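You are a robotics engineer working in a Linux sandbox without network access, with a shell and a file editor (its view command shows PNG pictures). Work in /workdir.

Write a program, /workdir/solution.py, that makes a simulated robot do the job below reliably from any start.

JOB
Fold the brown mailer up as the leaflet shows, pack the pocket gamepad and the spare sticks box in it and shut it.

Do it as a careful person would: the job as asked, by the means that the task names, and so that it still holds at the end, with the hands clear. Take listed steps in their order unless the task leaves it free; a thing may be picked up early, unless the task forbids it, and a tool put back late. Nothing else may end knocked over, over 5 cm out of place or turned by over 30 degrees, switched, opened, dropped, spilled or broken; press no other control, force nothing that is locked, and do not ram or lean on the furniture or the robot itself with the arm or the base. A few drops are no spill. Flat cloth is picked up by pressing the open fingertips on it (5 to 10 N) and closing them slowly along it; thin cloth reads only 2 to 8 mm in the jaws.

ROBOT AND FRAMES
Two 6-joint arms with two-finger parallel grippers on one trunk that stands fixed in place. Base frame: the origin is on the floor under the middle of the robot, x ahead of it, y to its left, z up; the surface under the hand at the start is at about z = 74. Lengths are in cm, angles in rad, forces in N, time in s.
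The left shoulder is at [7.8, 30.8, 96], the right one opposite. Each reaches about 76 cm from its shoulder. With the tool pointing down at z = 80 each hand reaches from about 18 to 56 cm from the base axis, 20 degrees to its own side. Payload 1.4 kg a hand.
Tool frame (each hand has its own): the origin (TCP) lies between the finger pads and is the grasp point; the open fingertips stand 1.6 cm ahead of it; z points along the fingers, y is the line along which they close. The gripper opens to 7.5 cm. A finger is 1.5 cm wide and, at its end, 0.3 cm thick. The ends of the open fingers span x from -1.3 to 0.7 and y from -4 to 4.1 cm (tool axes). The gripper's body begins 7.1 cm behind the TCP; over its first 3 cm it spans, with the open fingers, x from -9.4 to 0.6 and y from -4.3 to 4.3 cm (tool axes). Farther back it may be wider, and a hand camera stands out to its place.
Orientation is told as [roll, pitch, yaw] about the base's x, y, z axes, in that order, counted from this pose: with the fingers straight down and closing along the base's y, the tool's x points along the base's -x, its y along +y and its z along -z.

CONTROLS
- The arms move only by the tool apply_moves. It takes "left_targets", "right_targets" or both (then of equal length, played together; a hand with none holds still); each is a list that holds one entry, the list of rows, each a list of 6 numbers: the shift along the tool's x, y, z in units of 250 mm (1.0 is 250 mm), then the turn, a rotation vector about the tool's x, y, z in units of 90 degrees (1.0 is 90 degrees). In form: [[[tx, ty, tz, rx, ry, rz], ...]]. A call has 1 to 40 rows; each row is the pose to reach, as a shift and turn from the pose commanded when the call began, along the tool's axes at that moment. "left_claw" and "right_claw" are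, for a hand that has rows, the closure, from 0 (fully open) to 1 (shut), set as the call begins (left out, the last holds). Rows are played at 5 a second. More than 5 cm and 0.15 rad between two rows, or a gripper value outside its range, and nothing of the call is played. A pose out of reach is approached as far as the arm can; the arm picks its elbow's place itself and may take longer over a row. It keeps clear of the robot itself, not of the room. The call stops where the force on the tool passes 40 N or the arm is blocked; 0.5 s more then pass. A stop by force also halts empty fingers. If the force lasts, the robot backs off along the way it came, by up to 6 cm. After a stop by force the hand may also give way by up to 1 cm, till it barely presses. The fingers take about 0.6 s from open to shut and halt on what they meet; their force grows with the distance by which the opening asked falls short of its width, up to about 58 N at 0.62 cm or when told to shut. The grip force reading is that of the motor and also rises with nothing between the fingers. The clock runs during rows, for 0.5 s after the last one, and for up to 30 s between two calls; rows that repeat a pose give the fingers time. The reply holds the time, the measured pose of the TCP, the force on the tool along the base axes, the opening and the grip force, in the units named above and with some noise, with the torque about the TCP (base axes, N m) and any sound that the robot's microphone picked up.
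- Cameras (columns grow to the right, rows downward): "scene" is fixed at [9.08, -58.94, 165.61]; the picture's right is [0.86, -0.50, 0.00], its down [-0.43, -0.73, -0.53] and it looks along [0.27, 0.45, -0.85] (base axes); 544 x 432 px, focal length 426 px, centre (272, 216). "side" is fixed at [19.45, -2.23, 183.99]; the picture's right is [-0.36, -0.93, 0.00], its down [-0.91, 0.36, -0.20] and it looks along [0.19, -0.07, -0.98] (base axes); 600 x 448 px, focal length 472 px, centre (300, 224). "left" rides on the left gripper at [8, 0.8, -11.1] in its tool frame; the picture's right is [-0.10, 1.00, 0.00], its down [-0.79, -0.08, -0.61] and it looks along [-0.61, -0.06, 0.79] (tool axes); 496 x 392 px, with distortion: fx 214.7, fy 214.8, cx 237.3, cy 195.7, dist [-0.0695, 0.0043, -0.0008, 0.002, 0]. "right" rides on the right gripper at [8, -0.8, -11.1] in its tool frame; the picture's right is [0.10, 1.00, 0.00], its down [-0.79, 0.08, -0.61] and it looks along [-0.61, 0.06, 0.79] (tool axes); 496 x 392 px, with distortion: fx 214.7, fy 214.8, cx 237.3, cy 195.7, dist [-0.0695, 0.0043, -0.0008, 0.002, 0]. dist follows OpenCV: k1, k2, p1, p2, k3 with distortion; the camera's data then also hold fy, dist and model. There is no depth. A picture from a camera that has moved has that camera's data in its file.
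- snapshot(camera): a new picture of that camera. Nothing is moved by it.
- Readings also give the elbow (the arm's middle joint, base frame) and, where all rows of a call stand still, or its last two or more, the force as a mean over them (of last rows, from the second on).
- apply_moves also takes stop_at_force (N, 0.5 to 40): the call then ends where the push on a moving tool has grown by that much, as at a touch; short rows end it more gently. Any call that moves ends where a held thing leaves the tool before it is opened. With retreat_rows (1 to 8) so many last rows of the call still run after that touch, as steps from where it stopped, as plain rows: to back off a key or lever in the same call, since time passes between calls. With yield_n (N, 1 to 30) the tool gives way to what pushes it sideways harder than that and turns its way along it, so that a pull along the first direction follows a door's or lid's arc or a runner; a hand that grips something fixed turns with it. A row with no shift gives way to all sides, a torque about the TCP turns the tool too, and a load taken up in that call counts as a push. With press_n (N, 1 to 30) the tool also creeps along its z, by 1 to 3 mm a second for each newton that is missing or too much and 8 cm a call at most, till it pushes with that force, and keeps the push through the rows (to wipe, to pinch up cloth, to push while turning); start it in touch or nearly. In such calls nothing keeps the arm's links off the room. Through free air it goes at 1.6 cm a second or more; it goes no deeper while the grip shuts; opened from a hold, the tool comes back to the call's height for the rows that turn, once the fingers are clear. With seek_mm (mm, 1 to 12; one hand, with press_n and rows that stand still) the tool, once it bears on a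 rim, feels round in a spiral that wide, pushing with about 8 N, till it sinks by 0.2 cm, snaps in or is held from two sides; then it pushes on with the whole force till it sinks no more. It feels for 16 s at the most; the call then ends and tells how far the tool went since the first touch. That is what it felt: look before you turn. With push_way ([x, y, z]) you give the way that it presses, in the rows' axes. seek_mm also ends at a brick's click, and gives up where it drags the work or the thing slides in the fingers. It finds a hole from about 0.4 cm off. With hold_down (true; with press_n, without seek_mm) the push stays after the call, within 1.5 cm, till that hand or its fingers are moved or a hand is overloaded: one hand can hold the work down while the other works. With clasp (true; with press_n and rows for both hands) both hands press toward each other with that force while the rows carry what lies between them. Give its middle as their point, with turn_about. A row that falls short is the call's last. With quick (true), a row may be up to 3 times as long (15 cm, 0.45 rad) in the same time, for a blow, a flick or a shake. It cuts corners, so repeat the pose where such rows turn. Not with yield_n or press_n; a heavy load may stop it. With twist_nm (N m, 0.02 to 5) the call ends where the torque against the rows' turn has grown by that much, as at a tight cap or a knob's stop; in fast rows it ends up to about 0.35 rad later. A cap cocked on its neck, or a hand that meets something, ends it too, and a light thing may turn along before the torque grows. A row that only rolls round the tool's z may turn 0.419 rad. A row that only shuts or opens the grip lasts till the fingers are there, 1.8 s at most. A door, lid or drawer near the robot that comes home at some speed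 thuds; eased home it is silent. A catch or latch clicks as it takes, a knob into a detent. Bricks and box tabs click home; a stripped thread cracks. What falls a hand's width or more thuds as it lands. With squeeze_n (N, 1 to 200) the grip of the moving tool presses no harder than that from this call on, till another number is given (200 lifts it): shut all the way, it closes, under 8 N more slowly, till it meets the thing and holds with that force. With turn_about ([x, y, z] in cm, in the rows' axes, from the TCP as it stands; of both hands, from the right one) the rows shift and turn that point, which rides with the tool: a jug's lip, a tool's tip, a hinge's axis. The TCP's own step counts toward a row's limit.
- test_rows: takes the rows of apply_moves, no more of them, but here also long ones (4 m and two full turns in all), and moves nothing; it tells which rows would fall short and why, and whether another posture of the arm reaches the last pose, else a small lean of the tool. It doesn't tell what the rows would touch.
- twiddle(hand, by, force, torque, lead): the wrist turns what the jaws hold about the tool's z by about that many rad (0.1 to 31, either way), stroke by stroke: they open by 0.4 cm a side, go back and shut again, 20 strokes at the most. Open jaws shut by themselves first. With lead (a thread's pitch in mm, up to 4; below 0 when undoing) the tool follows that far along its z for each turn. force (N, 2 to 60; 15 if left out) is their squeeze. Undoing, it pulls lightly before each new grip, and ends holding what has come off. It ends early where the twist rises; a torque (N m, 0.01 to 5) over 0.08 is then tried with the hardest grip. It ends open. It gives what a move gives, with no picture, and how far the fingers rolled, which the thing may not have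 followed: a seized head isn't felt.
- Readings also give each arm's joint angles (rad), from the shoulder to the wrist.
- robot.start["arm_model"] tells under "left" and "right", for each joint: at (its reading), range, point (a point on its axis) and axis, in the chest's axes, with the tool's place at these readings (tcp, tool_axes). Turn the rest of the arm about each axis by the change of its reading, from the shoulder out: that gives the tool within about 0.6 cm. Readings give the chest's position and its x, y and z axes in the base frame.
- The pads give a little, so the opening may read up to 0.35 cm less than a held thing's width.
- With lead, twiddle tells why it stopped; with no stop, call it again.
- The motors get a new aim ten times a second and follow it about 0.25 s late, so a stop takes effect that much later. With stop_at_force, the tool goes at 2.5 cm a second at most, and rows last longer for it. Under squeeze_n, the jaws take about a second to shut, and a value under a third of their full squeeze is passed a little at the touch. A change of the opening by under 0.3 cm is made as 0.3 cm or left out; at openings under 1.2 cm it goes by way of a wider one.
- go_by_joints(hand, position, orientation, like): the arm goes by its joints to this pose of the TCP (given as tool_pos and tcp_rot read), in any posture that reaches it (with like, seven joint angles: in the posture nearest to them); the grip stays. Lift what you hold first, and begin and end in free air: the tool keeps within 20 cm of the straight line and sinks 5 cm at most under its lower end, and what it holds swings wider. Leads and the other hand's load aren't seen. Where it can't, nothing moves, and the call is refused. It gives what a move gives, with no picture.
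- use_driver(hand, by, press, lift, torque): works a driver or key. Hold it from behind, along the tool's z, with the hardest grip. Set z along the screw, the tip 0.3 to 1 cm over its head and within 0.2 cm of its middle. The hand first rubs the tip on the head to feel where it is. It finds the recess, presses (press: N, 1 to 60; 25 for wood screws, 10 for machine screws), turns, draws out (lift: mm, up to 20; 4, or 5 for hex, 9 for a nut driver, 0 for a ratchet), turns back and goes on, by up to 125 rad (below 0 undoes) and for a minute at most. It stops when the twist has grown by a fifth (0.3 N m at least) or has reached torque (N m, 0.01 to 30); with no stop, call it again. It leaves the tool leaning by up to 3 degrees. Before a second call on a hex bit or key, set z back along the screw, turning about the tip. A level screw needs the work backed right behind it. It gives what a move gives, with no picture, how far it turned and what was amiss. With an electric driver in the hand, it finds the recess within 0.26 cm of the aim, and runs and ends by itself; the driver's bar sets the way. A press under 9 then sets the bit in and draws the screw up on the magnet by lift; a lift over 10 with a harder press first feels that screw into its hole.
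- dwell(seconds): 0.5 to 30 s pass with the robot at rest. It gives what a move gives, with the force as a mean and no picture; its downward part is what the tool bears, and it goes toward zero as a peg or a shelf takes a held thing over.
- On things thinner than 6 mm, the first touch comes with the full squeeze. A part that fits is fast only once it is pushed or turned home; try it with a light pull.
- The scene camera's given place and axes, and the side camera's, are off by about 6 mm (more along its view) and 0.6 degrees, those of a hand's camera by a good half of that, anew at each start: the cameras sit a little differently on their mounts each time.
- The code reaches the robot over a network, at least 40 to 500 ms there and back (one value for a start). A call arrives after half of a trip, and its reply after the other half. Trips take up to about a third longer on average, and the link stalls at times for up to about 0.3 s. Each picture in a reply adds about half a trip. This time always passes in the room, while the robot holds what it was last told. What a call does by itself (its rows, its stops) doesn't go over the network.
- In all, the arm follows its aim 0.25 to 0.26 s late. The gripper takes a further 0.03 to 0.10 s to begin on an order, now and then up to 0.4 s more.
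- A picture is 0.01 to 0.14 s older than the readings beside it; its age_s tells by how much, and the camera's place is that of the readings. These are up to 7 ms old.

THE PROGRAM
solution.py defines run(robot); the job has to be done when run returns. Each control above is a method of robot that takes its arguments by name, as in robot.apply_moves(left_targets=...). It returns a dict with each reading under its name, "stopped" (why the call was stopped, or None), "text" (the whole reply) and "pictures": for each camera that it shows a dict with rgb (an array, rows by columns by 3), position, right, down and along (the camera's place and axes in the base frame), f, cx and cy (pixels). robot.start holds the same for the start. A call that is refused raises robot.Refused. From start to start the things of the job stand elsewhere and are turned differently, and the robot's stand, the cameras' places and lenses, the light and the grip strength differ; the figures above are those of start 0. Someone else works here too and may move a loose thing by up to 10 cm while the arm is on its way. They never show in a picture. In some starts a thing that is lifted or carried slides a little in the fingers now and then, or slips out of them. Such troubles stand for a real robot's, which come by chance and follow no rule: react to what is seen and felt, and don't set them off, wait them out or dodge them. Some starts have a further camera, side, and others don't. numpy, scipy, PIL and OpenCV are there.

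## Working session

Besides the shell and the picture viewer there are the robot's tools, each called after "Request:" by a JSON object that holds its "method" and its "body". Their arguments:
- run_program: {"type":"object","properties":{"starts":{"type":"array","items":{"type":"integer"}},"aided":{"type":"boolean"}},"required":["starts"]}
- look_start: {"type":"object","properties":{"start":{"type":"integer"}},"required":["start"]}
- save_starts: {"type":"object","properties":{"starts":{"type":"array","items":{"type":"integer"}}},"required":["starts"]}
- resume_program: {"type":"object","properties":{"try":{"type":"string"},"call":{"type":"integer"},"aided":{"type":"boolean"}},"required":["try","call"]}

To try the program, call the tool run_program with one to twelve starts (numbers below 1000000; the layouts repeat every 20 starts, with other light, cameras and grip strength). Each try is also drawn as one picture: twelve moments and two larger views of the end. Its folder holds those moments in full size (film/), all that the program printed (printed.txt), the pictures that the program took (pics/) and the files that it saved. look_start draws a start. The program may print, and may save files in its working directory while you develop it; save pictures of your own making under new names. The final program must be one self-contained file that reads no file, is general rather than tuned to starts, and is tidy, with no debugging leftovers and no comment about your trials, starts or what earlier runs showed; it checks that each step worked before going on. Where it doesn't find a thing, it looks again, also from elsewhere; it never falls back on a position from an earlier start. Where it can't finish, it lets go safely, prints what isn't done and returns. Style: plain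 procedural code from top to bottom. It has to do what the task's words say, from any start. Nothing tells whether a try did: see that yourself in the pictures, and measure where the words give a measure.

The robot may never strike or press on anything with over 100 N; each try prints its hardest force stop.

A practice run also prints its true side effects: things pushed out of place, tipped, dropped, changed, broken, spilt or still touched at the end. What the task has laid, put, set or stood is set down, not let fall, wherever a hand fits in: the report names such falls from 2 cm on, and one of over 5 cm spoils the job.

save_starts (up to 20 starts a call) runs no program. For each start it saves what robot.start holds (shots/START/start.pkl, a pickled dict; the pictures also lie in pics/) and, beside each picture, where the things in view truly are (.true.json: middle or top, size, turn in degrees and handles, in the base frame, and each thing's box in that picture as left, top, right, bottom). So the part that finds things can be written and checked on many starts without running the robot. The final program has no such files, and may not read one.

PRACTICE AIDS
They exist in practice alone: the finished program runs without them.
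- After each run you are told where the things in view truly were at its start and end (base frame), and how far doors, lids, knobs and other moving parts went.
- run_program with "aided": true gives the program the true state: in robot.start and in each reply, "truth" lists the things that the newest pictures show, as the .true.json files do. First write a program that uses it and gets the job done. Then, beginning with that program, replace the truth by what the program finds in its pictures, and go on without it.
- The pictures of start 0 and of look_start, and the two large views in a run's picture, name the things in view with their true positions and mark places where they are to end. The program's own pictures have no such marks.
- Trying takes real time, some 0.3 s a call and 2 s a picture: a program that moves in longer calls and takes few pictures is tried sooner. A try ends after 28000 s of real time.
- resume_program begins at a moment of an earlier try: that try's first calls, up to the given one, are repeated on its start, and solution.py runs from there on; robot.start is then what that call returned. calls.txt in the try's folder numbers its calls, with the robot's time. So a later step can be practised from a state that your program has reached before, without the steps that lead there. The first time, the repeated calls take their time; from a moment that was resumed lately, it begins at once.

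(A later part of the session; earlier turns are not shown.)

View /workdir/t/a.png

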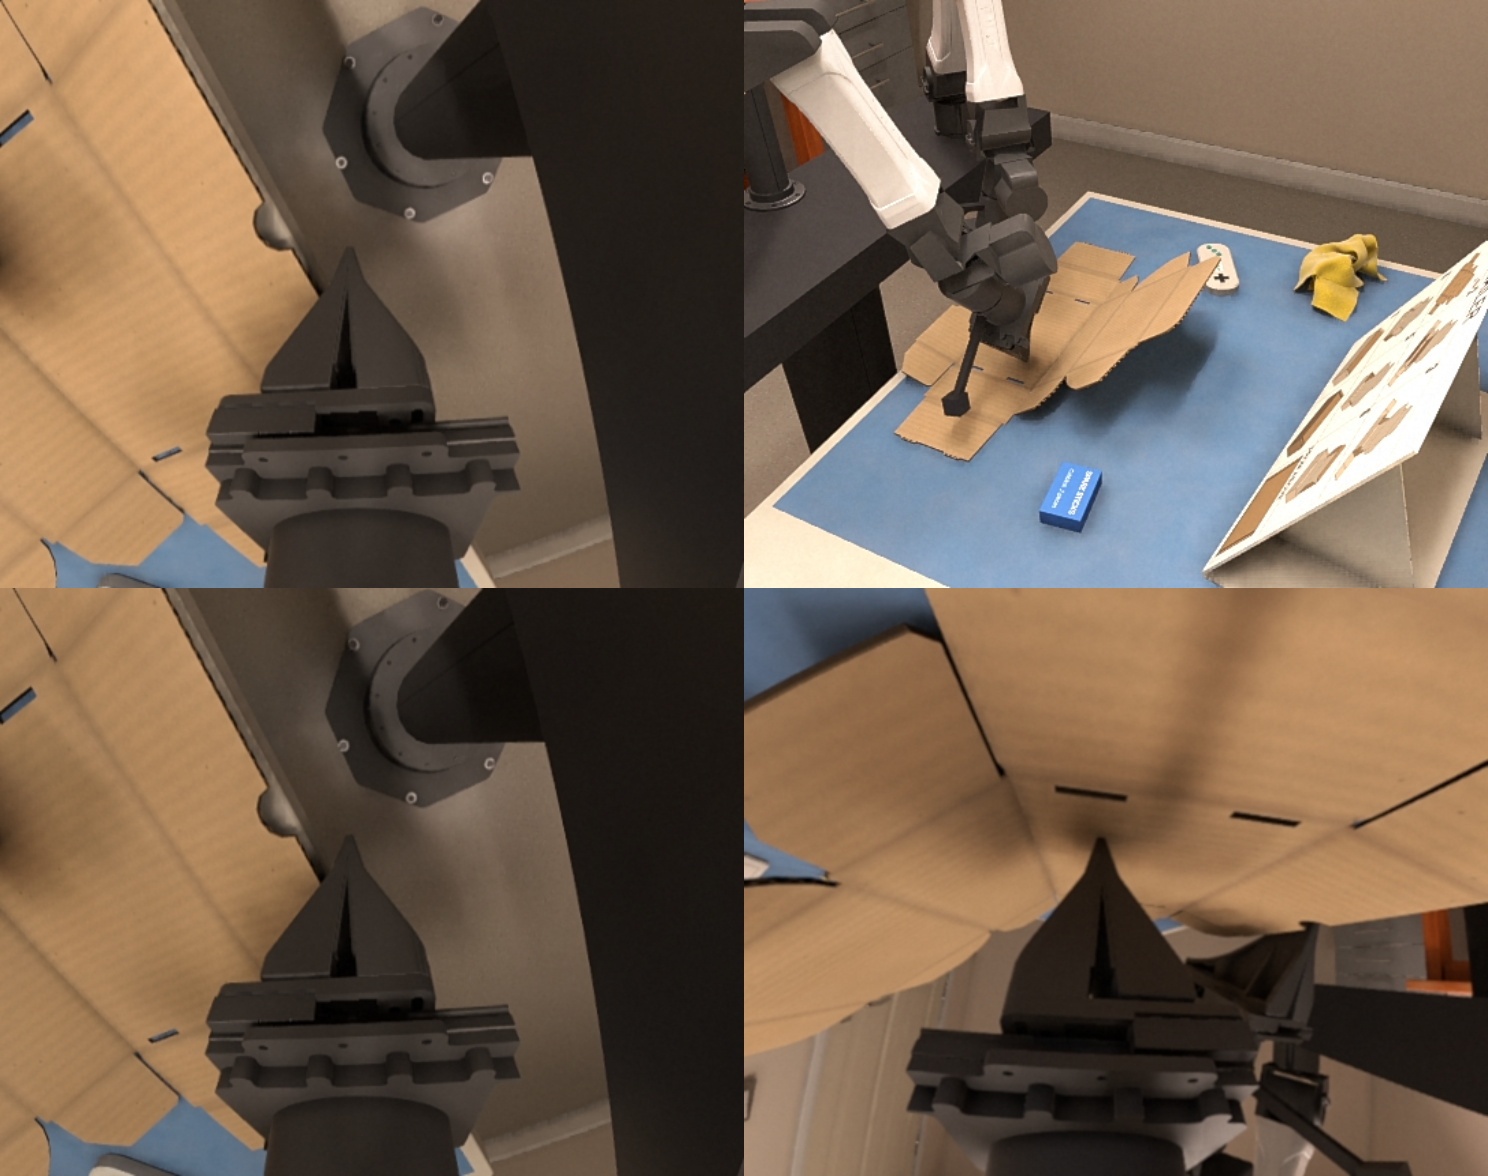

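```bash
cd /workdir && for s in 1 4 9 10 13 16 18; do echo "== $s"; grep "crack:9[12]\|crack:930" runs/059_start$s/log.txt | grep -v "press_on:698\|travel\|let_go:718" | cut -c1-200; done
```

```text
== 1
111 149 press_on:701<crack:915   | r(5.5,-11.4,-0.2) off(-0.2,-0.1,-0.4) F(1,2,26) w7.46 
112 150 crack:922<do_job:1272   | r(5.6,-11.2,-0.1) off(-0.1,0.1,-0.3) F(-5,2,24) w7.42 
113 151 crack:923<do_job:1272   | r(5.6,-11.2,-0.3) off(-0.0,0.1,-0.5) F(3,2,25) w7.07 
114 156 crack:928<do_job:1272 BOX(30.3,-2.6,-3.0,1.0) err(1.0,0.3,0.2) back=32 backR=12 | r(3.3,-11.3,-0.7) off(-1.6,0.1,-0.9) F(5,3,25) w5.88 
115 158 let_go:717<crack:930  back=7 backR=-0 lid=-2 | r(4.1,-11.7,0.4) off(0.5,-0.4,0.2) F(1,1,1) w6.26 
117 160 let_go:719<crack:930 BOX(30.3,-2.4,-3.0,6.0) err(1.0,0.1,0.2)  | r(1.2,-11.4,4.3) off(0.3,-0.1,-0.1) F(2,2,-1) w7.46 
160 244 press_on:701<crack:915   | r(-9.0,-5.0,-0.2) off(0.0,0.0,0.0) F(2,1,20) w7.46 right hand out of reach, approached as far as the arm can: row 9 (row 9: the arm would meet the robot's body; shor
170 258 press_on:701<crack:915   | r(-9.2,-5.3,-0.1) off(0.0,0.0,0.0) F(-2,1,21) w7.49 right hand out of reach, approached as far as the arm can: row 9 (row 9: the arm would meet the robot's body; sho
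182 278 press_on:701<crack:915   | r(-9.1,-5.3,-0.0) off(0.0,0.0,0.0) F(-0,-0,18) w7.49 right hand out of reach, approached as far as the arm can: row 8 (row 8: the arm would meet the robot's body; sh
192 292 press_on:701<crack:915   | r(-9.0,-5.2,-0.0) off(0.0,0.0,0.0) F(-1,2,20) w7.49 right hand out of reach, approached as far as the arm can: row 9 (row 9: the arm would meet the robot's body; sho
204 312 press_on:701<crack:915   | r(-9.0,-5.2,-0.0) off(0.0,0.0,0.0) F(-1,2,17) w7.49 right hand out of reach, approached as far as the arm can: row 8 (row 8: the arm would meet the robot's body; sho
216 332 press_on:701<crack:915   | r(-8.9,-5.1,-0.0) off(0.0,0.0,0.0) F(-1,0,15) w7.49 right hand out of reach, approached as far as the arm can: row 7 (row 7: the arm would meet the robot's body; sho
== 4
83 92 press_on:701<crack:915   | l(5.4,11.3,0.1) off(-0.3,-0.0,-0.1) F(-0,-2,31) w7.49 
84 93 crack:922<do_job:1272   | l(5.5,11.3,0.2) off(-0.2,-0.0,-0.0) F(-7,1,27) w7.49 
85 95 crack:923<do_job:1272   | l(5.6,11.4,0.1) off(-0.1,0.1,-0.1) F(2,-2,29) w7.13 
86 99 crack:928<do_job:1272 BOX(31.2,3.7,-1.0,3.0) err(0.2,0.2,0.3) back=35 backL=13 frontL=2 outerL=3 | l(4.7,10.9,-0.2) off(0.1,-0.4,-0.4) F(9,-1,23) w5.88 
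87 101 let_go:717<crack:930 BOX(31.2,3.7,-1.0,1.0) err(0.2,0.2,0.3) back=8 backL=0 lid=-2 outerL=-0 | l(5.1,11.2,0.4) off(0.4,0.2,0.2) F(-2,2,0) w6.28 
89 103 let_go:719<crack:930 BOX(31.3,3.7,-1.0,7.0) err(0.1,0.2,0.3)  | l(1.9,10.7,4.4) off(-0.1,-0.3,0.0) F(3,-2,-2) w7.48 
121 165 press_on:701<crack:915   | l(-6.1,5.3,-0.1) off(-0.1,0.3,-0.3) F(2,0,28) w7.46 
122 166 crack:923<do_job:1275   | l(-6.0,5.0,0.2) off(0.0,0.0,0.1) F(-5,-3,28) w7.21 
123 172 crack:928<do_job:1275 BOX(36.0,3.6,0.0,0.0) err(-0.1,0.2,0.9) front=44 | l(-5.1,5.4,0.4) off(-0.3,0.4,0.1) F(-6,-2,20) w6.41 
124 173 let_go:717<crack:930  front=18 | l(-5.0,5.1,0.4) off(0.1,-0.2,0.2) F(5,-3,-0) w6.71 
126 175 let_go:719<crack:930   | l(-1.4,5.2,4.5) off(0.3,-0.1,0.6) F(-5,2,-1) w7.50 
== 9
105 141 press_on:701<crack:915   | r(5.4,-11.8,-0.0) off(-0.3,-0.5,-0.2) F(-1,2,27) w7.45 
106 143 crack:923<do_job:1272   | r(5.6,-11.4,-0.0) off(-0.1,-0.1,-0.2) F(4,2,27) w7.24 
107 144 crack:928<do_job:1272   | r(8.2,-11.8,0.1) off(0.0,0.0,0.0) F(2,1,1) w6.84 stopped in row 1 (right hand): the force on the tool passed its limit at 40 N (the readings are from after the stop);
119 163 press_on:701<crack:915   | r(5.7,-11.3,0.0) off(0.0,0.0,-0.2) F(-0,2,28) w7.49 
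120 164 crack:923<do_job:1272   | r(5.4,-11.3,-0.1) off(-0.2,0.0,-0.3) F(6,4,27) w6.85 
121 169 crack:928<do_job:1272 BOX(30.4,-2.6,2.0,1.0) err(0.5,0.2,0.8) back=36 backR=14 | r(3.5,-10.9,-0.2) off(-0.7,0.3,-0.5) F(7,3,25) w6.49 
122 170 let_go:717<crack:930  back=8 backR=-0 lid=-2 | r(4.1,-11.4,0.6) off(0.4,-0.4,0.4) F(1,2,-1) w6.79 
124 173 let_go:719<crack:930 BOX(30.5,-2.5,2.0,7.0) err(0.4,0.1,0.8)  | r(1.0,-11.0,4.5) off(0.1,-0.0,0.1) F(3,2,-2) w7.49 
167 255 press_on:701<crack:915   | r(-6.2,-5.4,0.0) off(-0.2,-0.4,-0.2) F(0,2,27) w7.50 
168 256 crack:922<do_job:1275   | r(-6.3,-5.4,0.1) off(-0.2,-0.4,-0.1) F(3,2,24) w7.49 
169 257 crack:923<do_job:1275   | r(-6.1,-5.3,0.2) off(-0.1,-0.3,0.0) F(-3,0,22) w7.15 
170 263 crack:928<do_job:1275  front=8 | r(-3.5,-5.6,-1.2) off(1.8,-0.5,-1.4) F(-1,2,16) w1.67 
171 265 let_go:717<crack:930 BOX(36.7,-2.3,1.0,0.0) err(-0.8,-0.2,-0.5)  | r(-3.1,-5.5,-0.2) off(0.8,-0.0,-0.4) F(2,2,-2) w1.97 
173 267 let_go:719<crack:930   | r(0.1,-5.4,4.5) off(0.6,0.0,0.6) F(-4,-2,-1) w7.48 
180 282 press_on:701<crack:915   | r(-6.3,-5.4,-0.2) off(-0.3,-0.4,-0.4) F(-3,2,28) w7.47 
181 283 crack:922<do_job:1275   | r(-6.2,-5.2,0.1) off(-0.2,-0.2,-0.0) F(5,3,27) w7.46 
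182 285 crack:923<do_job:1275   | r(-6.2,-5.1,0.2) off(-0.2,-0.1,0.0) F(-1,-1,25) w7.05 
183 290 crack:928<do_job:1275  front=50 | r(-5.6,-5.7,0.2) off(-0.1,-0.7,-0.1) F(-8,0,18) w5.85 
184 291 let_go:717<crack:930  front=21 | r(-5.8,-5.6,0.2) off(-0.2,-0.1,-0.0) F(5,4,-0) w6.25 
186 294 let_go:719<crack:930   | r(-1.6,-5.6,4.5) off(0.7,-0.1,0.6) F(1,1,-2) w7.50 
== 10
99 123 press_on:701<crack:915   | l(5.6,11.6,0.3) off(-0.1,0.3,0.1) F(1,-0,31) w7.50 
100 124 crack:922<do_job:1272   | l(5.7,11.7,0.4) off(0.0,0.4,0.2) F(-6,-1,29) w7.50 
101 125 crack:923<do_job:1272   | l(5.5,11.6,0.3) off(-0.2,0.3,0.1) F(5,-2,30) w6.97 
102 131 crack:928<do_job:1272 BOX(31.1,6.0,0.0,11.0) err(0.5,-0.2,1.0) back=11 | l(7.8,12.0,2.1) off(0.0,0.0,0.0) F(-1,-1,3) w5.49 stopped in row 19 (left hand): the arm was blocked (hand on something
150 217 press_on:701<crack:915   | l(-5.6,5.3,0.2) off(0.4,0.3,-0.0) F(-2,-1,27) w7.47 
151 219 crack:923<do_job:1275   | l(-5.7,5.1,0.3) off(0.3,0.1,0.1) F(-6,0,28) w7.44 
152 224 crack:928<do_job:1275  front=44 | l(-4.9,5.2,0.4) off(-0.1,0.2,0.2) F(-8,-1,18) w6.48 
153 226 let_go:717<crack:930 BOX(36.2,5.1,1.0,0.0) err(-0.2,-0.0,0.0) front=18 | l(-4.7,5.1,0.2) off(0.2,-0.1,0.0) F(0,0,1) w6.79 
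155 228 let_go:719<crack:930  lid=-0 | l(-0.8,5.3,4.7) off(0.7,0.1,0.8) F(-1,0,-2) w7.50 
== 13
81 106 press_on:701<crack:915   | l(5.6,11.6,0.1) off(-0.1,0.3,-0.1) F(-4,-2,28) w7.46 
82 108 crack:923<do_job:1272   | l(5.5,11.5,-0.1) off(-0.2,0.2,-0.2) F(4,-2,26) w7.24 
83 113 crack:928<do_job:1272 BOX(30.4,1.2,1.0,2.0) err(0.8,-0.3,0.3) back=38 backL=17 outerL=2 | l(3.4,11.4,-0.1) off(-0.4,0.1,-0.3) F(6,-2,24) w6.75 
84 114 let_go:717<crack:930 BOX(30.4,1.2,0.0,0.0) err(0.8,-0.3,1.3) back=9 backL=1 lid=-2 outerL=-0 | l(3.8,11.8,0.4) off(0.3,0.4,0.2) F(-3,0,5) w7.14 
86 116 let_go:719<crack:930 BOX(30.5,1.1,0.0,6.0) err(0.7,-0.2,1.3)  | l(0.9,11.7,4.5) off(0.1,0.3,0.1) F(4,-2,-2) w7.49 
129 203 press_on:701<crack:915   | l(-6.0,5.2,0.0) off(-0.0,0.2,-0.2) F(-1,-2,29) w7.49 
130 204 crack:922<do_job:1275   | l(-6.0,5.2,0.0) off(0.0,0.2,-0.1) F(0,-2,22) w7.49 
131 205 crack:922<do_job:1275   | l(-5.8,5.1,0.1) off(0.2,0.1,-0.1) F(-3,-0,26) w7.49 
132 207 crack:923<do_job:1275   | l(-5.6,5.2,0.1) off(0.3,0.2,-0.1) F(-6,-2,27) w6.86 
133 212 crack:928<do_job:1275  front=44 | l(-4.7,5.5,0.4) off(0.7,0.5,0.2) F(-4,-2,20) w6.47 
134 214 let_go:717<crack:930  front=17 | l(-4.7,5.2,0.4) off(0.2,-0.3,0.2) F(-0,-1,-2) w6.79 
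136 216 let_go:719<crack:930   | l(-0.9,5.6,4.3) off(0.6,0.1,0.4) F(3,-3,-2) w7.49 
== 16
83 94 press_on:701<crack:915   | l(5.3,11.4,0.1) off(-0.4,0.2,-0.1) F(0,-0,27) w7.47 
84 95 crack:923<do_job:1272   | l(5.2,11.5,0.1) off(-0.4,0.2,-0.1) F(1,1,28) w7.29 
85 100 crack:928<do_job:1272 BOX(31.2,3.9,-2.0,2.0) err(0.3,0.0,-0.5) back=34 backL=13 frontL=2 outerL=2 | l(4.3,11.2,-0.2) off(-0.3,-0.1,-0.4) F(8,-3,22) w5.93 
86 101 let_go:717<crack:930 BOX(31.2,3.9,-2.0,0.0) err(0.3,0.0,-0.5) back=7 backL=-0 lid=-2 outerL=-0 | l(4.5,11.5,0.2) off(0.2,0.2,-0.1) F(2,0,-2) w6.33 
88 103 let_go:719<crack:930 BOX(31.2,3.8,-2.0,6.0) err(0.3,0.1,-0.5)  | l(1.8,11.1,4.5) off(0.1,-0.1,0.1) F(2,-2,-1) w7.50 
120 164 press_on:701<crack:915   | l(-6.0,5.4,0.0) off(-0.0,0.4,-0.2) F(-1,0,26) w7.50 
121 166 crack:923<do_job:1275   | l(-6.0,5.1,0.1) off(-0.0,0.1,-0.1) F(-5,-1,25) w7.22 
122 171 crack:928<do_job:1275 BOX(36.1,3.8,-1.0,0.0) err(-0.4,0.0,0.4) front=44 | l(-4.6,5.5,0.4) off(-0.3,0.5,0.2) F(-3,-5,20) w6.58 
123 173 let_go:717<crack:930  front=18 | l(-4.4,5.3,0.4) off(0.2,-0.1,0.2) F(1,-1,-0) w6.97 
125 175 let_go:719<crack:930  lid=-0 | l(-0.5,5.6,4.9) off(0.7,0.2,1.0) F(6,-2,-1) w7.47 
== 18
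169 232 press_on:701<crack:915   | l(5.4,11.5,0.2) off(-0.2,0.3,0.0) F(-4,-2,30) w7.44 
170 234 crack:923<do_job:1272   | l(5.5,11.4,0.0) off(-0.1,0.1,-0.1) F(1,0,28) w7.25 
171 238 crack:928<do_job:1272 BOX(30.2,0.8,-3.0,1.0) err(0.3,-0.1,0.5) back=38 backL=18 | l(3.9,11.3,0.0) off(0.1,0.0,-0.2) F(8,-1,24) w6.70 
172 240 let_go:717<crack:930  back=9 backL=3 lid=-2 | l(4.4,11.6,0.5) off(0.6,0.3,0.3) F(-2,1,1) w7.10 
174 242 let_go:719<crack:930   | l(1.6,11.3,4.4) off(0.4,-0.0,0.0) F(3,-2,-3) w7.49 
233 355 press_on:701<crack:915   | l(-6.3,5.2,-0.0) off(-0.3,0.2,-0.2) F(-1,-2,28) w7.44 
234 356 crack:922<do_job:1275   | l(-6.3,4.8,0.3) off(-0.3,-0.2,0.1) F(7,-3,26) w7.44 
235 358 crack:923<do_job:1275   | l(-8.6,5.3,0.3) off(0.0,0.0,0.0) F(1,-1,-0) w6.82 stopped in row 4 (left hand): the force on the tool passed its limit at 40 N (the readings are from after the stop);
247 377 press_on:701<crack:915   | l(-6.1,5.1,0.2) off(-0.1,0.1,-0.0) F(0,-0,28) w7.49 
248 378 crack:923<do_job:1275   | l(-5.9,4.9,0.3) off(0.0,-0.1,0.1) F(-5,0,27) w7.01 
249 384 crack:928<do_job:1275 BOX(36.1,0.9,0.0,0.0) err(-0.1,-0.0,0.4) front=42 | l(-5.0,5.2,0.3) off(0.1,0.2,0.1) F(-5,-2,20) w6.34 
250 386 let_go:717<crack:930  front=17 | l(-5.1,5.1,0.4) off(-0.1,-0.1,0.2) F(3,-2,-1) w6.58 
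252 388 let_go:719<crack:930   | l(-1.2,5.0,4.8) off(0.5,-0.2,0.8) F(3,-2,-1) w7.46 
```

```bash
cd /workdir && for s in 4 10 13; do echo "== $s"; sed -n '/STAGE 9/,/STAGE 14/p' runs/059_start$s/log.txt | grep "BOX\|STAGE\|TRY\|LOOK" | grep -v "withdraw" | sed 's/|.*w[0-9.]* *//; s/share //' | cut -c1-170 | head -58; done
```

```text
== 4
STAGE 9 fold the back wall up call 144
  TRY 1
  LOOK [34, 35] 0.99 box (36.5,3.9,-0.8) err (0.21,-0.01,0.21) back=83/80 front=81/82
STAGE 10 fold the right ears in call 158
  TRY 1
162 261 hold:1021<fold_ears:1051 BOX(36.7,3.9,-1.0,0.0) err(-0.2,-0.0,0.2) back=88 wingL=-0 
  LOOK [36] 0.99 box (37.0,4.1,-1.4) err (0.41,0.18,-0.36) back=90/88 front=82/82 FIXBOX
  LOOK [37] 0.97 box (36.5,4.0,0.3) err (-0.13,0.06,0.32) back=90/89 backR=87/87 front=114/74 frontR=87/83 FIXfront
STAGE 11 fold the left ears in call 177
  TRY 1
  LOOK [38, 39] 0.98 box (36.7,3.9,-0.1) err (0.16,0.00,-0.07) back=83/80 front=74/74
188 310 hold:1020<fold_ears:1051 BOX(36.4,3.9,-1.0,0.0) err(0.3,0.0,0.9)  
  LOOK [40] 0.99 box (36.5,4.0,-0.6) err (0.24,0.16,0.39) back=90/87 front=73/74
  LOOK [41] 0.99 box (36.4,3.9,-0.8) err (0.06,0.09,-0.76) back=90/87 backL=87/86 front=74/74 frontL=87/82
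STAGE 12 latch the left side wall call 204
  TRY 1
209 352 raise_side:1081<fold_side:1124 BOX(36.2,3.6,-1.0,7.0) err(0.2,0.3,0.2) back=83 outerR=2 
210 353 raise_side:1083<fold_side:1124 BOX(36.7,3.0,-2.0,6.0) err(-0.3,0.9,1.2) innerL=4 outerL=5 topL=4 
211 355 raise_side:1084<fold_side:1124 BOX(36.5,3.3,-1.0,0.0) err(-0.1,0.6,0.2) back=89 innerL=12 outerL=16 outerR=1 topL=13 
  LOOK [42, 43] 0.98 box (32.6,6.6,-0.2) err (0.48,-0.06,-0.19) back=87/82 front=79/82 innerL=22/107 outerL=98/90 topL=32/72 FIXBOX FIXfront FIXouterL FIXtopL FIXinnerL F
  TRY 2
239 393 hold:1021<fold_side:1118 BOX(31.3,6.6,-1.0,0.0) err(0.8,0.1,1.0) lid=7 
  LOOK [44] 0.97 box (31.3,6.6,-1.5) err (0.09,0.03,-0.50) lid=-2/7 FIXback FIXlid
  LOOK [45, 46] 0.98 box (30.6,6.3,-6.0) err (0.10,-0.14,0.00) innerL=107/107 lid=7/6 outerL=91/90 topL=55/72 FIXtopL
  TRY 3
261 421 hold:1021<fold_side:1118 BOX(30.1,6.5,-7.0,0.0) err(0.5,-0.2,1.0)  
  LOOK [47] 0.98 box (30.2,6.5,-7.1) err (0.13,-0.05,-0.14) lid=-2/7 FIXback FIXlid
  LOOK [48, 49] 0.98 box (29.4,6.3,-12.2) err (0.02,-0.07,-0.21) innerL=107/106 lid=6/6 outerL=90/90 topL=72/74
  TRY 4
286 454 hold:1021<fold_side:1118 BOX(29.0,6.6,-13.0,0.0) err(0.4,-0.3,0.8)  
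  LOOK [50] 0.98 box (29.2,6.5,-12.8) err (0.17,-0.18,0.22) lid=-2/7 FIXback FIXlid
  LOOK [51, 52] 0.96 box (28.4,6.5,-18.4) err (0.02,0.02,-0.39) innerL=58/62 lid=2/6 outerL=49/51 topL=50/43
  TRY 5
313 491 hold:1021<fold_side:1118 BOX(28.0,6.8,-19.0,0.0) err(0.4,-0.3,0.6) back=84 
  LOOK [53] 0.97 box (28.6,6.7,-19.1) err (0.55,-0.09,-0.14) back=90/84 front=75/83 FIXBOX FIXfront FIXback
  LOOK [54, 55] 0.96 box (27.4,6.9,-22.6) err (-0.02,0.06,-0.57) back=84/82 front=82/82 innerL=70/64 outerL=50/51 topL=42/44
  TRY 6
341 528 hold:1021<fold_side:1118 BOX(27.0,7.2,-23.0,1.0) err(0.4,-0.3,0.4) back=84 
  LOOK [56] 0.98 box (27.2,7.2,-23.3) err (0.30,-0.03,0.68) back=88/84 front=75/82 FIXfront FIXback
  LOOK [57, 58] 0.94 box (26.3,7.4,-25.4) err (-0.07,0.02,0.61) back=84/82 front=83/82 innerL=62/66 outerL=50/51 topL=48/44
== 10
STAGE 9 fold the back wall up call 173
  TRY 1
  LOOK [39, 40] 0.98 box (36.8,5.6,-0.7) err (0.12,-0.00,0.33) back=83/80 front=86/83 FIXfront
STAGE 10 fold the right ears in call 187
  TRY 1
191 315 hold:1021<fold_ears:1051 BOX(36.3,5.7,-1.0,0.0) err(0.5,-0.1,0.3) back=85 wingL=0 
  LOOK [41] 0.99 box (36.3,5.7,-0.3) err (0.12,0.02,-0.28) back=89/86 front=82/83 FIXback
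  LOOK [42] 0.99 box (36.3,5.8,-0.3) err (0.16,0.08,-0.28) back=89/85 backR=87/85 front=75/76 frontR=87/82 FIXback
STAGE 11 fold the left ears in call 206
  TRY 1
  LOOK [43, 44] 0.99 box (36.3,5.8,-0.3) err (0.16,0.08,-0.28) back=84/81 front=76/76 FIXback
217 364 hold:1020<fold_ears:1051 BOX(35.9,5.7,-1.0,0.0) err(0.4,0.1,0.7)  
219 367 hold:1024<fold_ears:1051 BOX(35.5,5.6,-1.0,0.0) err(0.8,0.2,0.7)  
  LOOK [45] 0.99 box (35.8,5.7,-0.8) err (0.28,0.12,0.21) back=89/86 front=75/76 FIXback
  LOOK [46] 0.99 box (35.5,5.7,-0.4) err (0.07,0.06,-0.40) back=89/85 backL=86/85 front=75/75 frontL=87/81 FIXback
STAGE 12 latch the left side wall call 233
  TRY 1
238 407 raise_side:1081<fold_side:1124 BOX(35.0,5.3,-1.0,7.0) err(0.5,0.4,0.6) back=82 lid=4 outerR=2 
239 408 raise_side:1083<fold_side:1124 BOX(35.5,4.7,-1.0,6.0) err(-0.0,1.0,0.6) innerL=3 outerL=5 topL=4 
240 410 raise_side:1084<fold_side:1124 BOX(35.3,5.1,-1.0,0.0) err(0.2,0.6,0.6) back=87 innerL=10 outerL=18 outerR=1 topL=11 
253 428 let_go:717<latch_side:1114 BOX(35.3,5.5,-1.0,0.0) err(0.2,0.2,0.6) innerL=105 
  LOOK [47] 0.98 box (35.7,5.2,-2.1) err (0.42,-0.28,-1.08) innerL=90/105 lid=7/7 outerL=97/90 topL=98/74 FIXBOX FIXinnerL FIXtopL FIXfront
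  TRY 2
268 450 let_go:717<latch_side:1114 BOX(35.3,5.7,-2.0,2.0) err(0.0,-0.2,1.0) topL=76 
  LOOK [48] 0.99 box (35.7,5.4,-2.1) err (0.38,-0.26,-0.14) innerL=90/104 lid=6/7 outerL=121/90 topL=90/76 FIXinnerL FIXtopL FIXouterL
  TRY 3
278 463 latch_side:1108<fold_side:1125 BOX(35.3,5.7,-2.0,0.0) err(0.4,-0.3,-0.1)  
283 471 let_go:717<latch_side:1114 BOX(35.3,5.7,-1.0,3.0) err(0.4,-0.3,-1.1) topL=75 
  LOOK [49] 0.99 box (35.5,5.3,-1.8) err (0.25,-0.38,-0.75) innerL=90/104 lid=6/8 outerL=112/90 topL=90/75 FIXinnerL FIXtopL FIXouterL
  TRY 4
293 484 latch_side:1108<fold_side:1125 BOX(35.2,5.7,-1.0,0.0) err(0.3,-0.4,-0.8) back=84 
298 491 let_go:717<latch_side:1114 BOX(35.2,5.7,-1.0,2.0) err(0.3,-0.4,-0.8) topL=75 
  LOOK [50] 0.99 box (35.5,5.4,-1.9) err (0.35,-0.42,-0.93) innerL=100/104 lid=6/8 outerL=94/90 topL=90/75 FIXBOX FIXtopL
  TRY 5
308 505 latch_side:1108<fold_side:1125 BOX(35.2,5.8,-1.0,0.0) err(0.0,0.0,0.0) back=84 
  LOOK [51] 0.99 box (35.2,5.8,-1.0) err (0.20,-0.10,0.00) innerL=90/104 lid=5/8 outerL=118/90 topL=90/75 FIXinnerL FIXtopL FIXouterL
  TRY 6
  LOOK [52] 0.99 box (35.3,5.8,-1.4) err (0.26,-0.20,-0.36) innerL=90/106 lid=5/8 outerL=95/90 topL=90/73 FIXinnerL FIXtopL
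== 13
STAGE 9 fold the back wall up call 172
  TRY 1
  LOOK [36, 37] 0.98 box (37.5,1.5,-3.2) err (0.05,0.04,-0.16) back=80/79 front=84/82
STAGE 10 fold the right ears in call 186
  TRY 1
189 341 hold:1020<fold_ears:1051 BOX(37.2,1.5,-2.0,0.0) err(0.3,0.0,-1.2) back=82 
  LOOK [38] 0.99 box (37.2,1.7,-2.4) err (-0.10,0.12,0.59) back=90/88 front=83/82
  LOOK [39] 0.99 box (37.2,1.7,-2.6) err (0.00,-0.04,0.41) back=90/88 backR=89/87 front=76/76 frontR=87/82
STAGE 11 fold the left ears in call 205
  TRY 1
  LOOK [40, 41] 0.99 box (37.0,1.6,-2.2) err (0.02,-0.10,-0.20) back=82/80 front=76/76
216 395 hold:1020<fold_ears:1051 BOX(36.7,1.7,-4.0,0.0) err(0.3,-0.1,1.8) back=82 
  LOOK [42] 0.99 box (37.0,1.5,-2.9) err (0.16,-0.13,1.05) back=90/87 front=75/76
  LOOK [43] 0.99 box (37.0,1.5,-2.6) err (0.16,-0.07,0.44) back=90/87 backL=87/87 front=73/74 frontL=87/84
STAGE 12 latch the left side wall call 232
  TRY 1
237 440 raise_side:1081<fold_side:1124 BOX(37.3,1.4,-4.0,7.0) err(-0.3,0.1,1.4) back=84 outerR=2 
238 441 raise_side:1083<fold_side:1124 BOX(37.8,0.6,-4.0,6.0) err(-0.8,0.9,1.4) innerL=4 outerL=6 topL=4 
239 443 raise_side:1084<fold_side:1124 BOX(37.5,0.9,-4.0,0.0) err(-0.5,0.6,1.4) back=90 innerL=12 lid=1 outerL=16 outerR=1 topL=12 
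  LOOK [44] 0.97 box (37.8,0.5,-4.4) err (0.43,-0.57,-0.42) innerL=90/99 lid=2/3 outerL=100/90 topL=100/80 FIXBOX FIXinnerL FIXtopL FIXouterL FIXfront
STAGE 13 latch the right side wall call 255
  TRY 1
256 468 let_go:717<release:1001 BOX(37.0,1.1,-5.0,0.0) err(0.4,0.0,1.0) lid=1 
  LOOK [45, 46] 0.99 box (37.0,0.9,-4.2) err (0.02,-0.19,0.82) lid=0/1
  LOOK [47] 0.99 box (36.9,1.0,-3.8) err (0.00,-0.12,0.18) lid=0/1
273 494 raise_side:1081<fold_side:1124 BOX(37.2,1.4,-3.0,4.0) err(-0.3,-0.4,-0.8)  
274 496 raise_side:1083<fold_side:1124 BOX(37.5,1.8,-3.0,4.0) err(-0.6,-0.8,-0.8) innerR=2 outerR=5 topR=3 
275 498 raise_side:1084<fold_side:1124 BOX(37.2,1.5,-3.0,0.0) err(-0.3,-0.5,-0.8) back=89 innerR=9 outerR=19 topR=10 
  LOOK [48] 0.99 box (37.3,1.5,-2.3) err (0.28,0.08,0.68) innerR=90/97 lid=0/1 outerR=119/90 topR=90/82 FIXouterR
STAGE 14 let go of the lid call 291
```

```bash
cd /workdir && for s in 4 16 9; do echo "== $s"; sed -n '/STAGE 12/,/TRY 2/p' runs/059_start$s/log.txt | cut -c1-290 | head -34; done
```

```text
== 4
STAGE 12 latch the left side wall call 204
  TRY 1
205 344 travel:693<right_front:1060   | l(-10.7,8.0,10.1) off(-0.2,0.0,0.1) F(0,1,2) w0.00 
206 346 right_front:1061<fold_side:1123  front=92 | l(-6.9,8.1,4.8) off(-0.3,0.1,0.3) F(-5,1,5) w0.00 
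207 349 right_front:1062<fold_side:1123  front=83 | l(-1.2,23.3,15.2) off(0.1,0.3,0.2) F(-5,-1,-1) w0.00 
208 350 travel:693<raise_side:1080   | l(-2.9,24.9,8.1) off(0.1,-0.1,0.1) F(0,1,2) w0.00 
209 352 raise_side:1081<fold_side:1124 BOX(36.2,3.6,-1.0,7.0) err(0.2,0.3,0.2) back=83 outerR=2 | l(-2.8,25.0,2.1) off(0.2,0.0,0.1) F(0,0,2) w0.00 r(5.4,-8.7,12.7) off(-0.1,0.1,-0.3) F(1,0,-0) w0.22 
210 353 raise_side:1083<fold_side:1124 BOX(36.7,3.0,-2.0,6.0) err(-0.3,0.9,1.2) innerL=4 outerL=5 topL=4 | l(-2.7,21.0,2.8) off(0.3,0.4,0.2) F(1,5,-3) w0.00 
211 355 raise_side:1084<fold_side:1124 BOX(36.5,3.3,-1.0,0.0) err(-0.1,0.6,0.2) back=89 innerL=12 outerL=16 outerR=1 topL=13 | r(5.7,-8.0,11.4) off(0.2,-0.2,-0.1) F(-0,-4,15) w0.22 l(-2.8,20.0,4.2) off(0.2,0.4,-0.1) F(1,4,-1) w0.00 
212 357 raise_side:1085<fold_side:1124  frontL=84 innerL=6 outerL=67 topL=10 | l(-2.9,12.7,9.9) off(0.1,-0.1,0.3) F(2,2,-2) w0.00 
213 358 raise_side:1086<fold_side:1124  backL=88 innerL=5 outerL=70 topL=8 | l(-3.1,12.4,9.7) off(-0.1,-0.1,0.1) F(2,-0,1) w2.60 
214 359 raise_side:1087<fold_side:1124  outerL=72 | l(-3.1,12.3,9.8) off(-0.1,0.2,0.0) F(1,1,2) w5.18 
215 361 raise_side:1089<fold_side:1124  backL=90 front=81 frontL=90 innerL=26 outerL=90 topL=59 | l(-3.3,6.4,7.3) off(-0.2,0.4,-0.2) F(1,2,7) w5.20 
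216 362 latch_side:1106<fold_side:1125  frontL=88 innerL=22 outerL=84 topL=80 | l(-3.3,6.9,6.6) off(-0.3,0.0,-0.3) F(-1,-0,4) w3.91 
217 363 latch_side:1107<fold_side:1125  innerL=31 topL=77 | l(-3.2,7.4,6.5) off(-0.2,-0.4,-0.2) F(1,-2,2) w2.78 
218 364 latch_side:1108<fold_side:1125  innerL=56 outerL=88 | l(-3.2,8.4,4.7) off(0.0,0.0,0.0) F(1,0,0) w2.76 stopped in row 4 (left hand): the held thing left the tool; the commanded pose is now the measured one
219 366 latch_side:1108<fold_side:1125  front=82 innerL=81 topL=80 | l(-3.3,7.2,2.4) off(-0.3,-0.4,-0.4) F(-2,1,3) w2.66 r(5.7,-8.0,11.4) off(0.2,-0.2,-0.1) F(-3,-5,13) w0.22 
220 368 latch_side:1109<fold_side:1125  innerL=109 lid=4 outerL=90 topL=71 | l(-3.4,9.3,2.4) off(-0.4,-0.2,-0.4) F(1,-2,-3) w0.84 
221 369 latch_side:1111<fold_side:1125   | l(-3.4,9.1,2.3) off(-0.4,-0.4,-0.5) F(1,-3,11) w0.91 
222 370 latch_side:1111<fold_side:1125  innerL=107 topL=73 | l(-3.4,9.1,2.3) off(-0.4,-0.4,-0.5) F(1,-3,15) w0.92 
223 371 latch_side:1111<fold_side:1125  innerL=106 topL=75 | l(-3.8,9.4,2.0) off(0.0,0.0,0.0) F(2,-2,16) w0.92 left hand out of reach, approached as far as the arm can: row 1 (row 1: the arm would meet the robot's body; short by 0.8 cm and 0.017 rad) 
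224 372 let_go:718<withdraw:1221 BOX(35.8,3.7,-1.0,0.0) err(0.6,0.2,0.2) back=86 frontL=90 lid=6 | l(-5.2,10.3,0.4) off(-1.4,1.0,-1.6) F(4,-4,6) w2.44 
225 373 let_go:719<withdraw:1221 BOX(34.1,4.6,0.0,3.0) err(2.3,-0.7,-0.8) back=83 lid=9 topL=73 | l(-8.0,11.0,6.3) off(-2.5,1.6,-2.5) F(1,-1,-1) w2.42 
226 375 travel:693<withdraw:1222 BOX(31.1,7.9,-1.0,22.0) err(5.3,-4.0,0.2) lid=18 outerR=15 | l(-4.2,24.9,13.2) off(-2.9,1.9,-1.8) F(-4,-0,-1) w2.42 
228 376 let_go:718<withdraw:1221 BOX(32.1,6.7,0.0,0.0) err(4.3,-2.8,-0.8) lid=4 outerR=1 wingR=-3 | r(1.7,-10.7,5.8) off(-1.4,-4.2,-4.7) F(-1,0,2) w1.72 
229 378 let_go:719<withdraw:1221   | r(1.7,-16.2,9.9) off(-1.9,-3.8,-4.4) F(-1,1,-2) w1.72 
230 382 travel:693<withdraw:1222   | r(-3.6,-25.1,13.1) off(-1.9,-3.0,-1.9) F(2,0,-1) w1.72 
232 383 travel:693<look:757   | l(-1.4,23.3,14.8) off(-0.1,0.4,-0.2) F(2,1,0) w2.42 r(-2.4,-22.2,14.3) off(-0.7,-0.1,-0.7) F(0,0,-1) w1.72 
  LOOK [42, 43] share 0.98 box (32.6,6.6,-0.2) err (0.48,-0.06,-0.19) back=87/82 front=79/82 innerL=22/107 outerL=98/90 topL=32/72 FIXBOX FIXfront FIXouterL FIXtopL FIXinnerL FIXback
  TRY 2
== 16
STAGE 12 latch the left side wall call 203
  TRY 1
204 341 travel:693<right_front:1060   | l(-10.1,8.0,9.5) off(0.4,-0.0,-0.5) F(1,1,3) w0.00 
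205 344 right_front:1061<fold_side:1123 BOX(36.4,4.0,-2.0,0.0) err(-0.4,0.1,1.4) back=92 front=92 lid=-1 | l(-6.4,8.2,4.3) off(0.2,0.2,-0.2) F(-6,1,3) w0.00 
206 346 right_front:1062<fold_side:1123  front=83 | l(-1.1,23.2,14.6) off(0.2,0.2,-0.4) F(-4,-1,-1) w0.00 
207 348 travel:693<raise_side:1080   | l(-2.8,25.0,7.4) off(0.2,-0.0,-0.6) F(-2,-2,1) w0.00 
208 349 raise_side:1081<fold_side:1124 BOX(36.0,3.7,-2.0,7.0) err(-0.0,0.4,1.4) back=86 outerR=3 | l(-3.1,24.9,1.6) off(-0.1,-0.1,-0.4) F(-1,-1,1) w0.00 r(5.2,-8.7,12.7) off(-0.3,0.1,-0.3) F(2,-0,-1) w0.23 
209 350 raise_side:1083<fold_side:1124 BOX(36.4,3.1,-2.0,6.0) err(-0.4,1.0,1.4) innerL=4 outerL=5 topL=4 | l(-2.0,21.0,2.8) off(1.0,0.4,0.2) F(2,3,-1) w0.00 
210 352 raise_side:1084<fold_side:1124 BOX(36.1,3.3,-2.0,0.0) err(-0.1,0.8,1.4) back=90 innerL=11 lid=1 outerL=16 outerR=1 topL=12 | r(5.2,-7.9,11.4) off(-0.3,-0.1,-0.1) F(-3,-6,13) w0.23 l(-2.3,20.2,4.3) off(0.8,0.5,0.0) F(1,4,-1) w0.00 
211 354 raise_side:1085<fold_side:1124  frontL=84 innerL=6 outerL=66 topL=8 | l(-2.3,13.0,10.0) off(0.7,0.1,0.4) F(4,1,1) w0.00 
212 356 raise_side:1086<fold_side:1124  outerL=70 topL=6 | l(-2.5,12.7,9.7) off(0.5,0.2,0.0) F(0,2,1) w2.60 
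213 357 raise_side:1087<fold_side:1124  frontL=85 innerL=5 outerL=72 | l(-2.6,12.3,9.8) off(0.4,0.2,0.0) F(0,-1,2) w5.20 
214 359 raise_side:1089<fold_side:1124  backL=90 front=80 frontL=91 innerL=34 outerL=90 topL=49 | l(-2.8,6.3,7.5) off(0.2,0.3,-0.0) F(1,1,5) w5.22 
215 360 latch_side:1106<fold_side:1125  frontL=88 innerL=31 outerL=82 topL=73 | l(-2.9,7.3,6.5) off(0.1,0.4,-0.4) F(-0,-1,6) w3.91 
216 361 latch_side:1107<fold_side:1125  innerL=39 outerL=86 topL=70 | l(-2.6,8.7,6.1) off(0.0,0.0,0.0) F(0,1,0) w2.48 stopped in row 2 (left hand): the held thing left the tool; the commanded pose is now the measured one
217 363 latch_side:1107<fold_side:1125  innerL=36 outerL=84 topL=73 | l(-2.7,7.7,6.5) off(0.3,-0.1,-0.2) F(4,-1,5) w2.83 r(5.2,-8.0,11.3) off(-0.3,-0.2,-0.2) F(-2,-2,14) w0.23 
218 365 latch_side:1108<fold_side:1125  frontL=89 innerL=92 outerL=89 topL=70 | l(-3.4,7.1,2.4) off(-0.4,-0.5,-0.4) F(-2,2,2) w2.81 
219 367 latch_side:1109<fold_side:1125  front=82 innerL=111 | l(-3.4,8.9,2.3) off(-0.4,-0.5,-0.5) F(1,-4,-2) w0.85 
220 368 latch_side:1111<fold_side:1125  topL=68 | l(-3.5,8.9,2.3) off(-0.5,-0.5,-0.5) F(-0,-3,10) w0.92 
221 369 latch_side:1111<fold_side:1125   | l(-3.6,8.8,2.2) off(-0.6,-0.6,-0.6) F(0,-3,13) w0.92 
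222 370 latch_side:1111<fold_side:1125   | l(-3.7,8.9,1.8) off(-0.7,-0.5,-1.0) F(0,-4,14) w0.92 
223 372 let_go:717<latch_side:1114  topL=65 | l(-3.7,8.9,2.3) off(-0.2,-0.2,-0.5) F(1,-1,-4) w1.27 
224 373 let_go:718<latch_side:1114  innerL=100 topL=60 | l(-3.3,8.6,2.8) off(0.2,-0.4,-0.0) F(-0,-0,-2) w2.97 
225 374 let_go:719<latch_side:1114  backL=87 frontL=80 innerL=65 outerL=51 topL=39 | l(-5.7,9.2,9.4) off(-0.3,0.2,-0.1) F(0,0,-2) w2.97 
226 376 travel:693<look:757   | l(-1.4,23.3,15.1) off(-0.2,0.3,0.1) F(-4,-2,-1) w2.97 
  LOOK [42] share 0.97 box (36.9,3.2,-2.2) err (0.76,-0.22,-1.21) innerL=97/65 lid=2/0 outerL=64/51 topL=98/39 FIXBOX FIXinnerL FIXtopL FIXouterL FIXfront
  TRY 2
== 9
STAGE 12 latch the left side wall call 296
  TRY 1
297 541 travel:693<right_front:1060   | l(-10.7,8.1,9.7) off(-0.2,0.1,-0.3) F(-2,4,-0) w0.00 
298 544 right_front:1061<fold_side:1123  back=87 front=92 | l(-6.9,8.1,4.7) off(-0.3,0.1,0.2) F(-5,2,4) w0.00 
299 546 right_front:1062<fold_side:1123   | l(-1.7,22.1,14.7) off(0.0,0.1,-0.3) F(-5,-0,-1) w0.00 
300 548 travel:693<raise_side:1080   | l(-3.1,24.9,7.9) off(-0.1,-0.1,-0.1) F(-1,-2,2) w0.00 
301 549 raise_side:1081<fold_side:1124 BOX(35.0,-3.5,0.0,7.0) err(0.3,0.3,0.7) back=82 outerR=2 | l(-3.3,24.9,1.9) off(-0.3,-0.1,-0.1) F(0,0,2) w0.00 r(5.4,-9.1,13.0) off(-0.1,-0.3,0.0) F(-1,2,-3) w0.22 
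302 551 raise_side:1083<fold_side:1124 BOX(35.4,-4.2,0.0,7.0) err(-0.1,1.0,0.7) innerL=3 outerL=5 topL=3 | l(-2.8,21.0,2.6) off(0.2,0.4,-0.0) F(2,3,-1) w0.00 
303 552 raise_side:1084<fold_side:1124 BOX(35.2,-3.9,0.0,0.0) err(0.1,0.7,0.7) back=89 innerL=11 outerL=16 topL=12 | r(5.4,-8.4,11.4) off(-0.1,-0.6,-0.1) F(2,-3,14) w0.22 l(-2.8,20.0,4.3) off(0.2,0.3,0.0) F(2,3,-3) w0.00 
304 555 raise_side:1085<fold_side:1124  frontL=84 innerL=6 outerL=66 topL=7 | l(-2.7,12.9,9.7) off(0.3,0.1,0.2) F(1,3,-2) w0.00 
305 556 raise_side:1086<fold_side:1124  outerL=72 topL=6 | l(-2.6,12.2,10.1) off(0.4,-0.3,0.4) F(2,0,1) w2.60 
306 558 raise_side:1087<fold_side:1124  backL=88 frontL=86 innerL=4 outerL=74 | l(-2.7,12.0,9.9) off(0.3,-0.2,0.2) F(-1,-0,3) w5.19 
307 560 raise_side:1089<fold_side:1124  backL=90 front=81 frontL=90 innerL=16 outerL=90 topL=64 | l(-2.8,6.1,7.4) off(0.2,0.1,-0.1) F(0,2,4) w5.20 
308 561 latch_side:1106<fold_side:1125  topL=69 | l(-2.8,6.5,7.1) off(0.2,-0.4,0.2) F(-1,-1,6) w3.93 
309 562 latch_side:1107<fold_side:1125   | l(-2.8,7.0,7.2) off(0.2,-0.8,0.5) F(1,-4,3) w2.75 
310 564 latch_side:1108<fold_side:1125  front=83 innerL=76 topL=83 | l(-3.2,6.9,2.7) off(-0.2,-0.7,-0.1) F(-2,2,2) w2.74 
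311 566 latch_side:1109<fold_side:1125  innerL=109 topL=72 | l(-3.3,9.1,2.6) off(-0.3,-0.4,-0.2) F(2,-5,-3) w0.85 
312 567 latch_side:1111<fold_side:1125   | l(-3.5,9.1,2.5) off(0.0,0.0,0.0) F(0,-3,8) w0.92 left hand out of reach, approached as far as the arm can: row 2 (row 2: the arm would meet the robot's body; short by 0.7 cm and 0.017 rad) 
313 568 let_go:718<withdraw:1221  topL=69 | l(-4.1,9.9,1.9) off(0.0,0.0,0.0) F(-0,-1,4) w2.44 left hand out of reach, approached as far as the arm can: row 1 (row 1: the arm would meet the robot's body; short by 0.3 cm and 0.017 rad) 
315 570 let_go:718<withdraw:1221 BOX(33.8,10.2,-7.0,26.0) err(1.5,-13.4,7.7) back=82 innerL=105 outerR=0 topL=57 | r(2.1,-10.5,6.8) off(-0.2,-8.1,-6.9) F(0,-0,1) w2.04 
316 572 let_go:719<withdraw:1221   | r(1.9,-16.1,10.4) off(-1.4,-7.4,-6.2) F(-0,-0,-3) w2.04 
317 576 travel:693<withdraw:1222   | r(-4.4,-28.9,15.4) off(-3.0,-5.9,0.4) F(2,-0,0) w2.04 
319 578 travel:693<look:757   | l(-2.1,22.1,14.0) off(-0.3,0.1,-1.0) F(0,0,-2) w2.46 r(-1.6,-22.9,15.0) off(-0.3,0.0,0.0) F(-2,1,-0) w2.04 
  LOOK [54, 55] share 0.60 box (36.8,5.3,8.4) err (2.95,-4.91,15.37) back=86/82 front=80/82 innerL=26/105 outerL=69/89 topL=0/57 FIXBOX FIXouterL FIXtopL FIXinnerL FIXback
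  TRY 2
```

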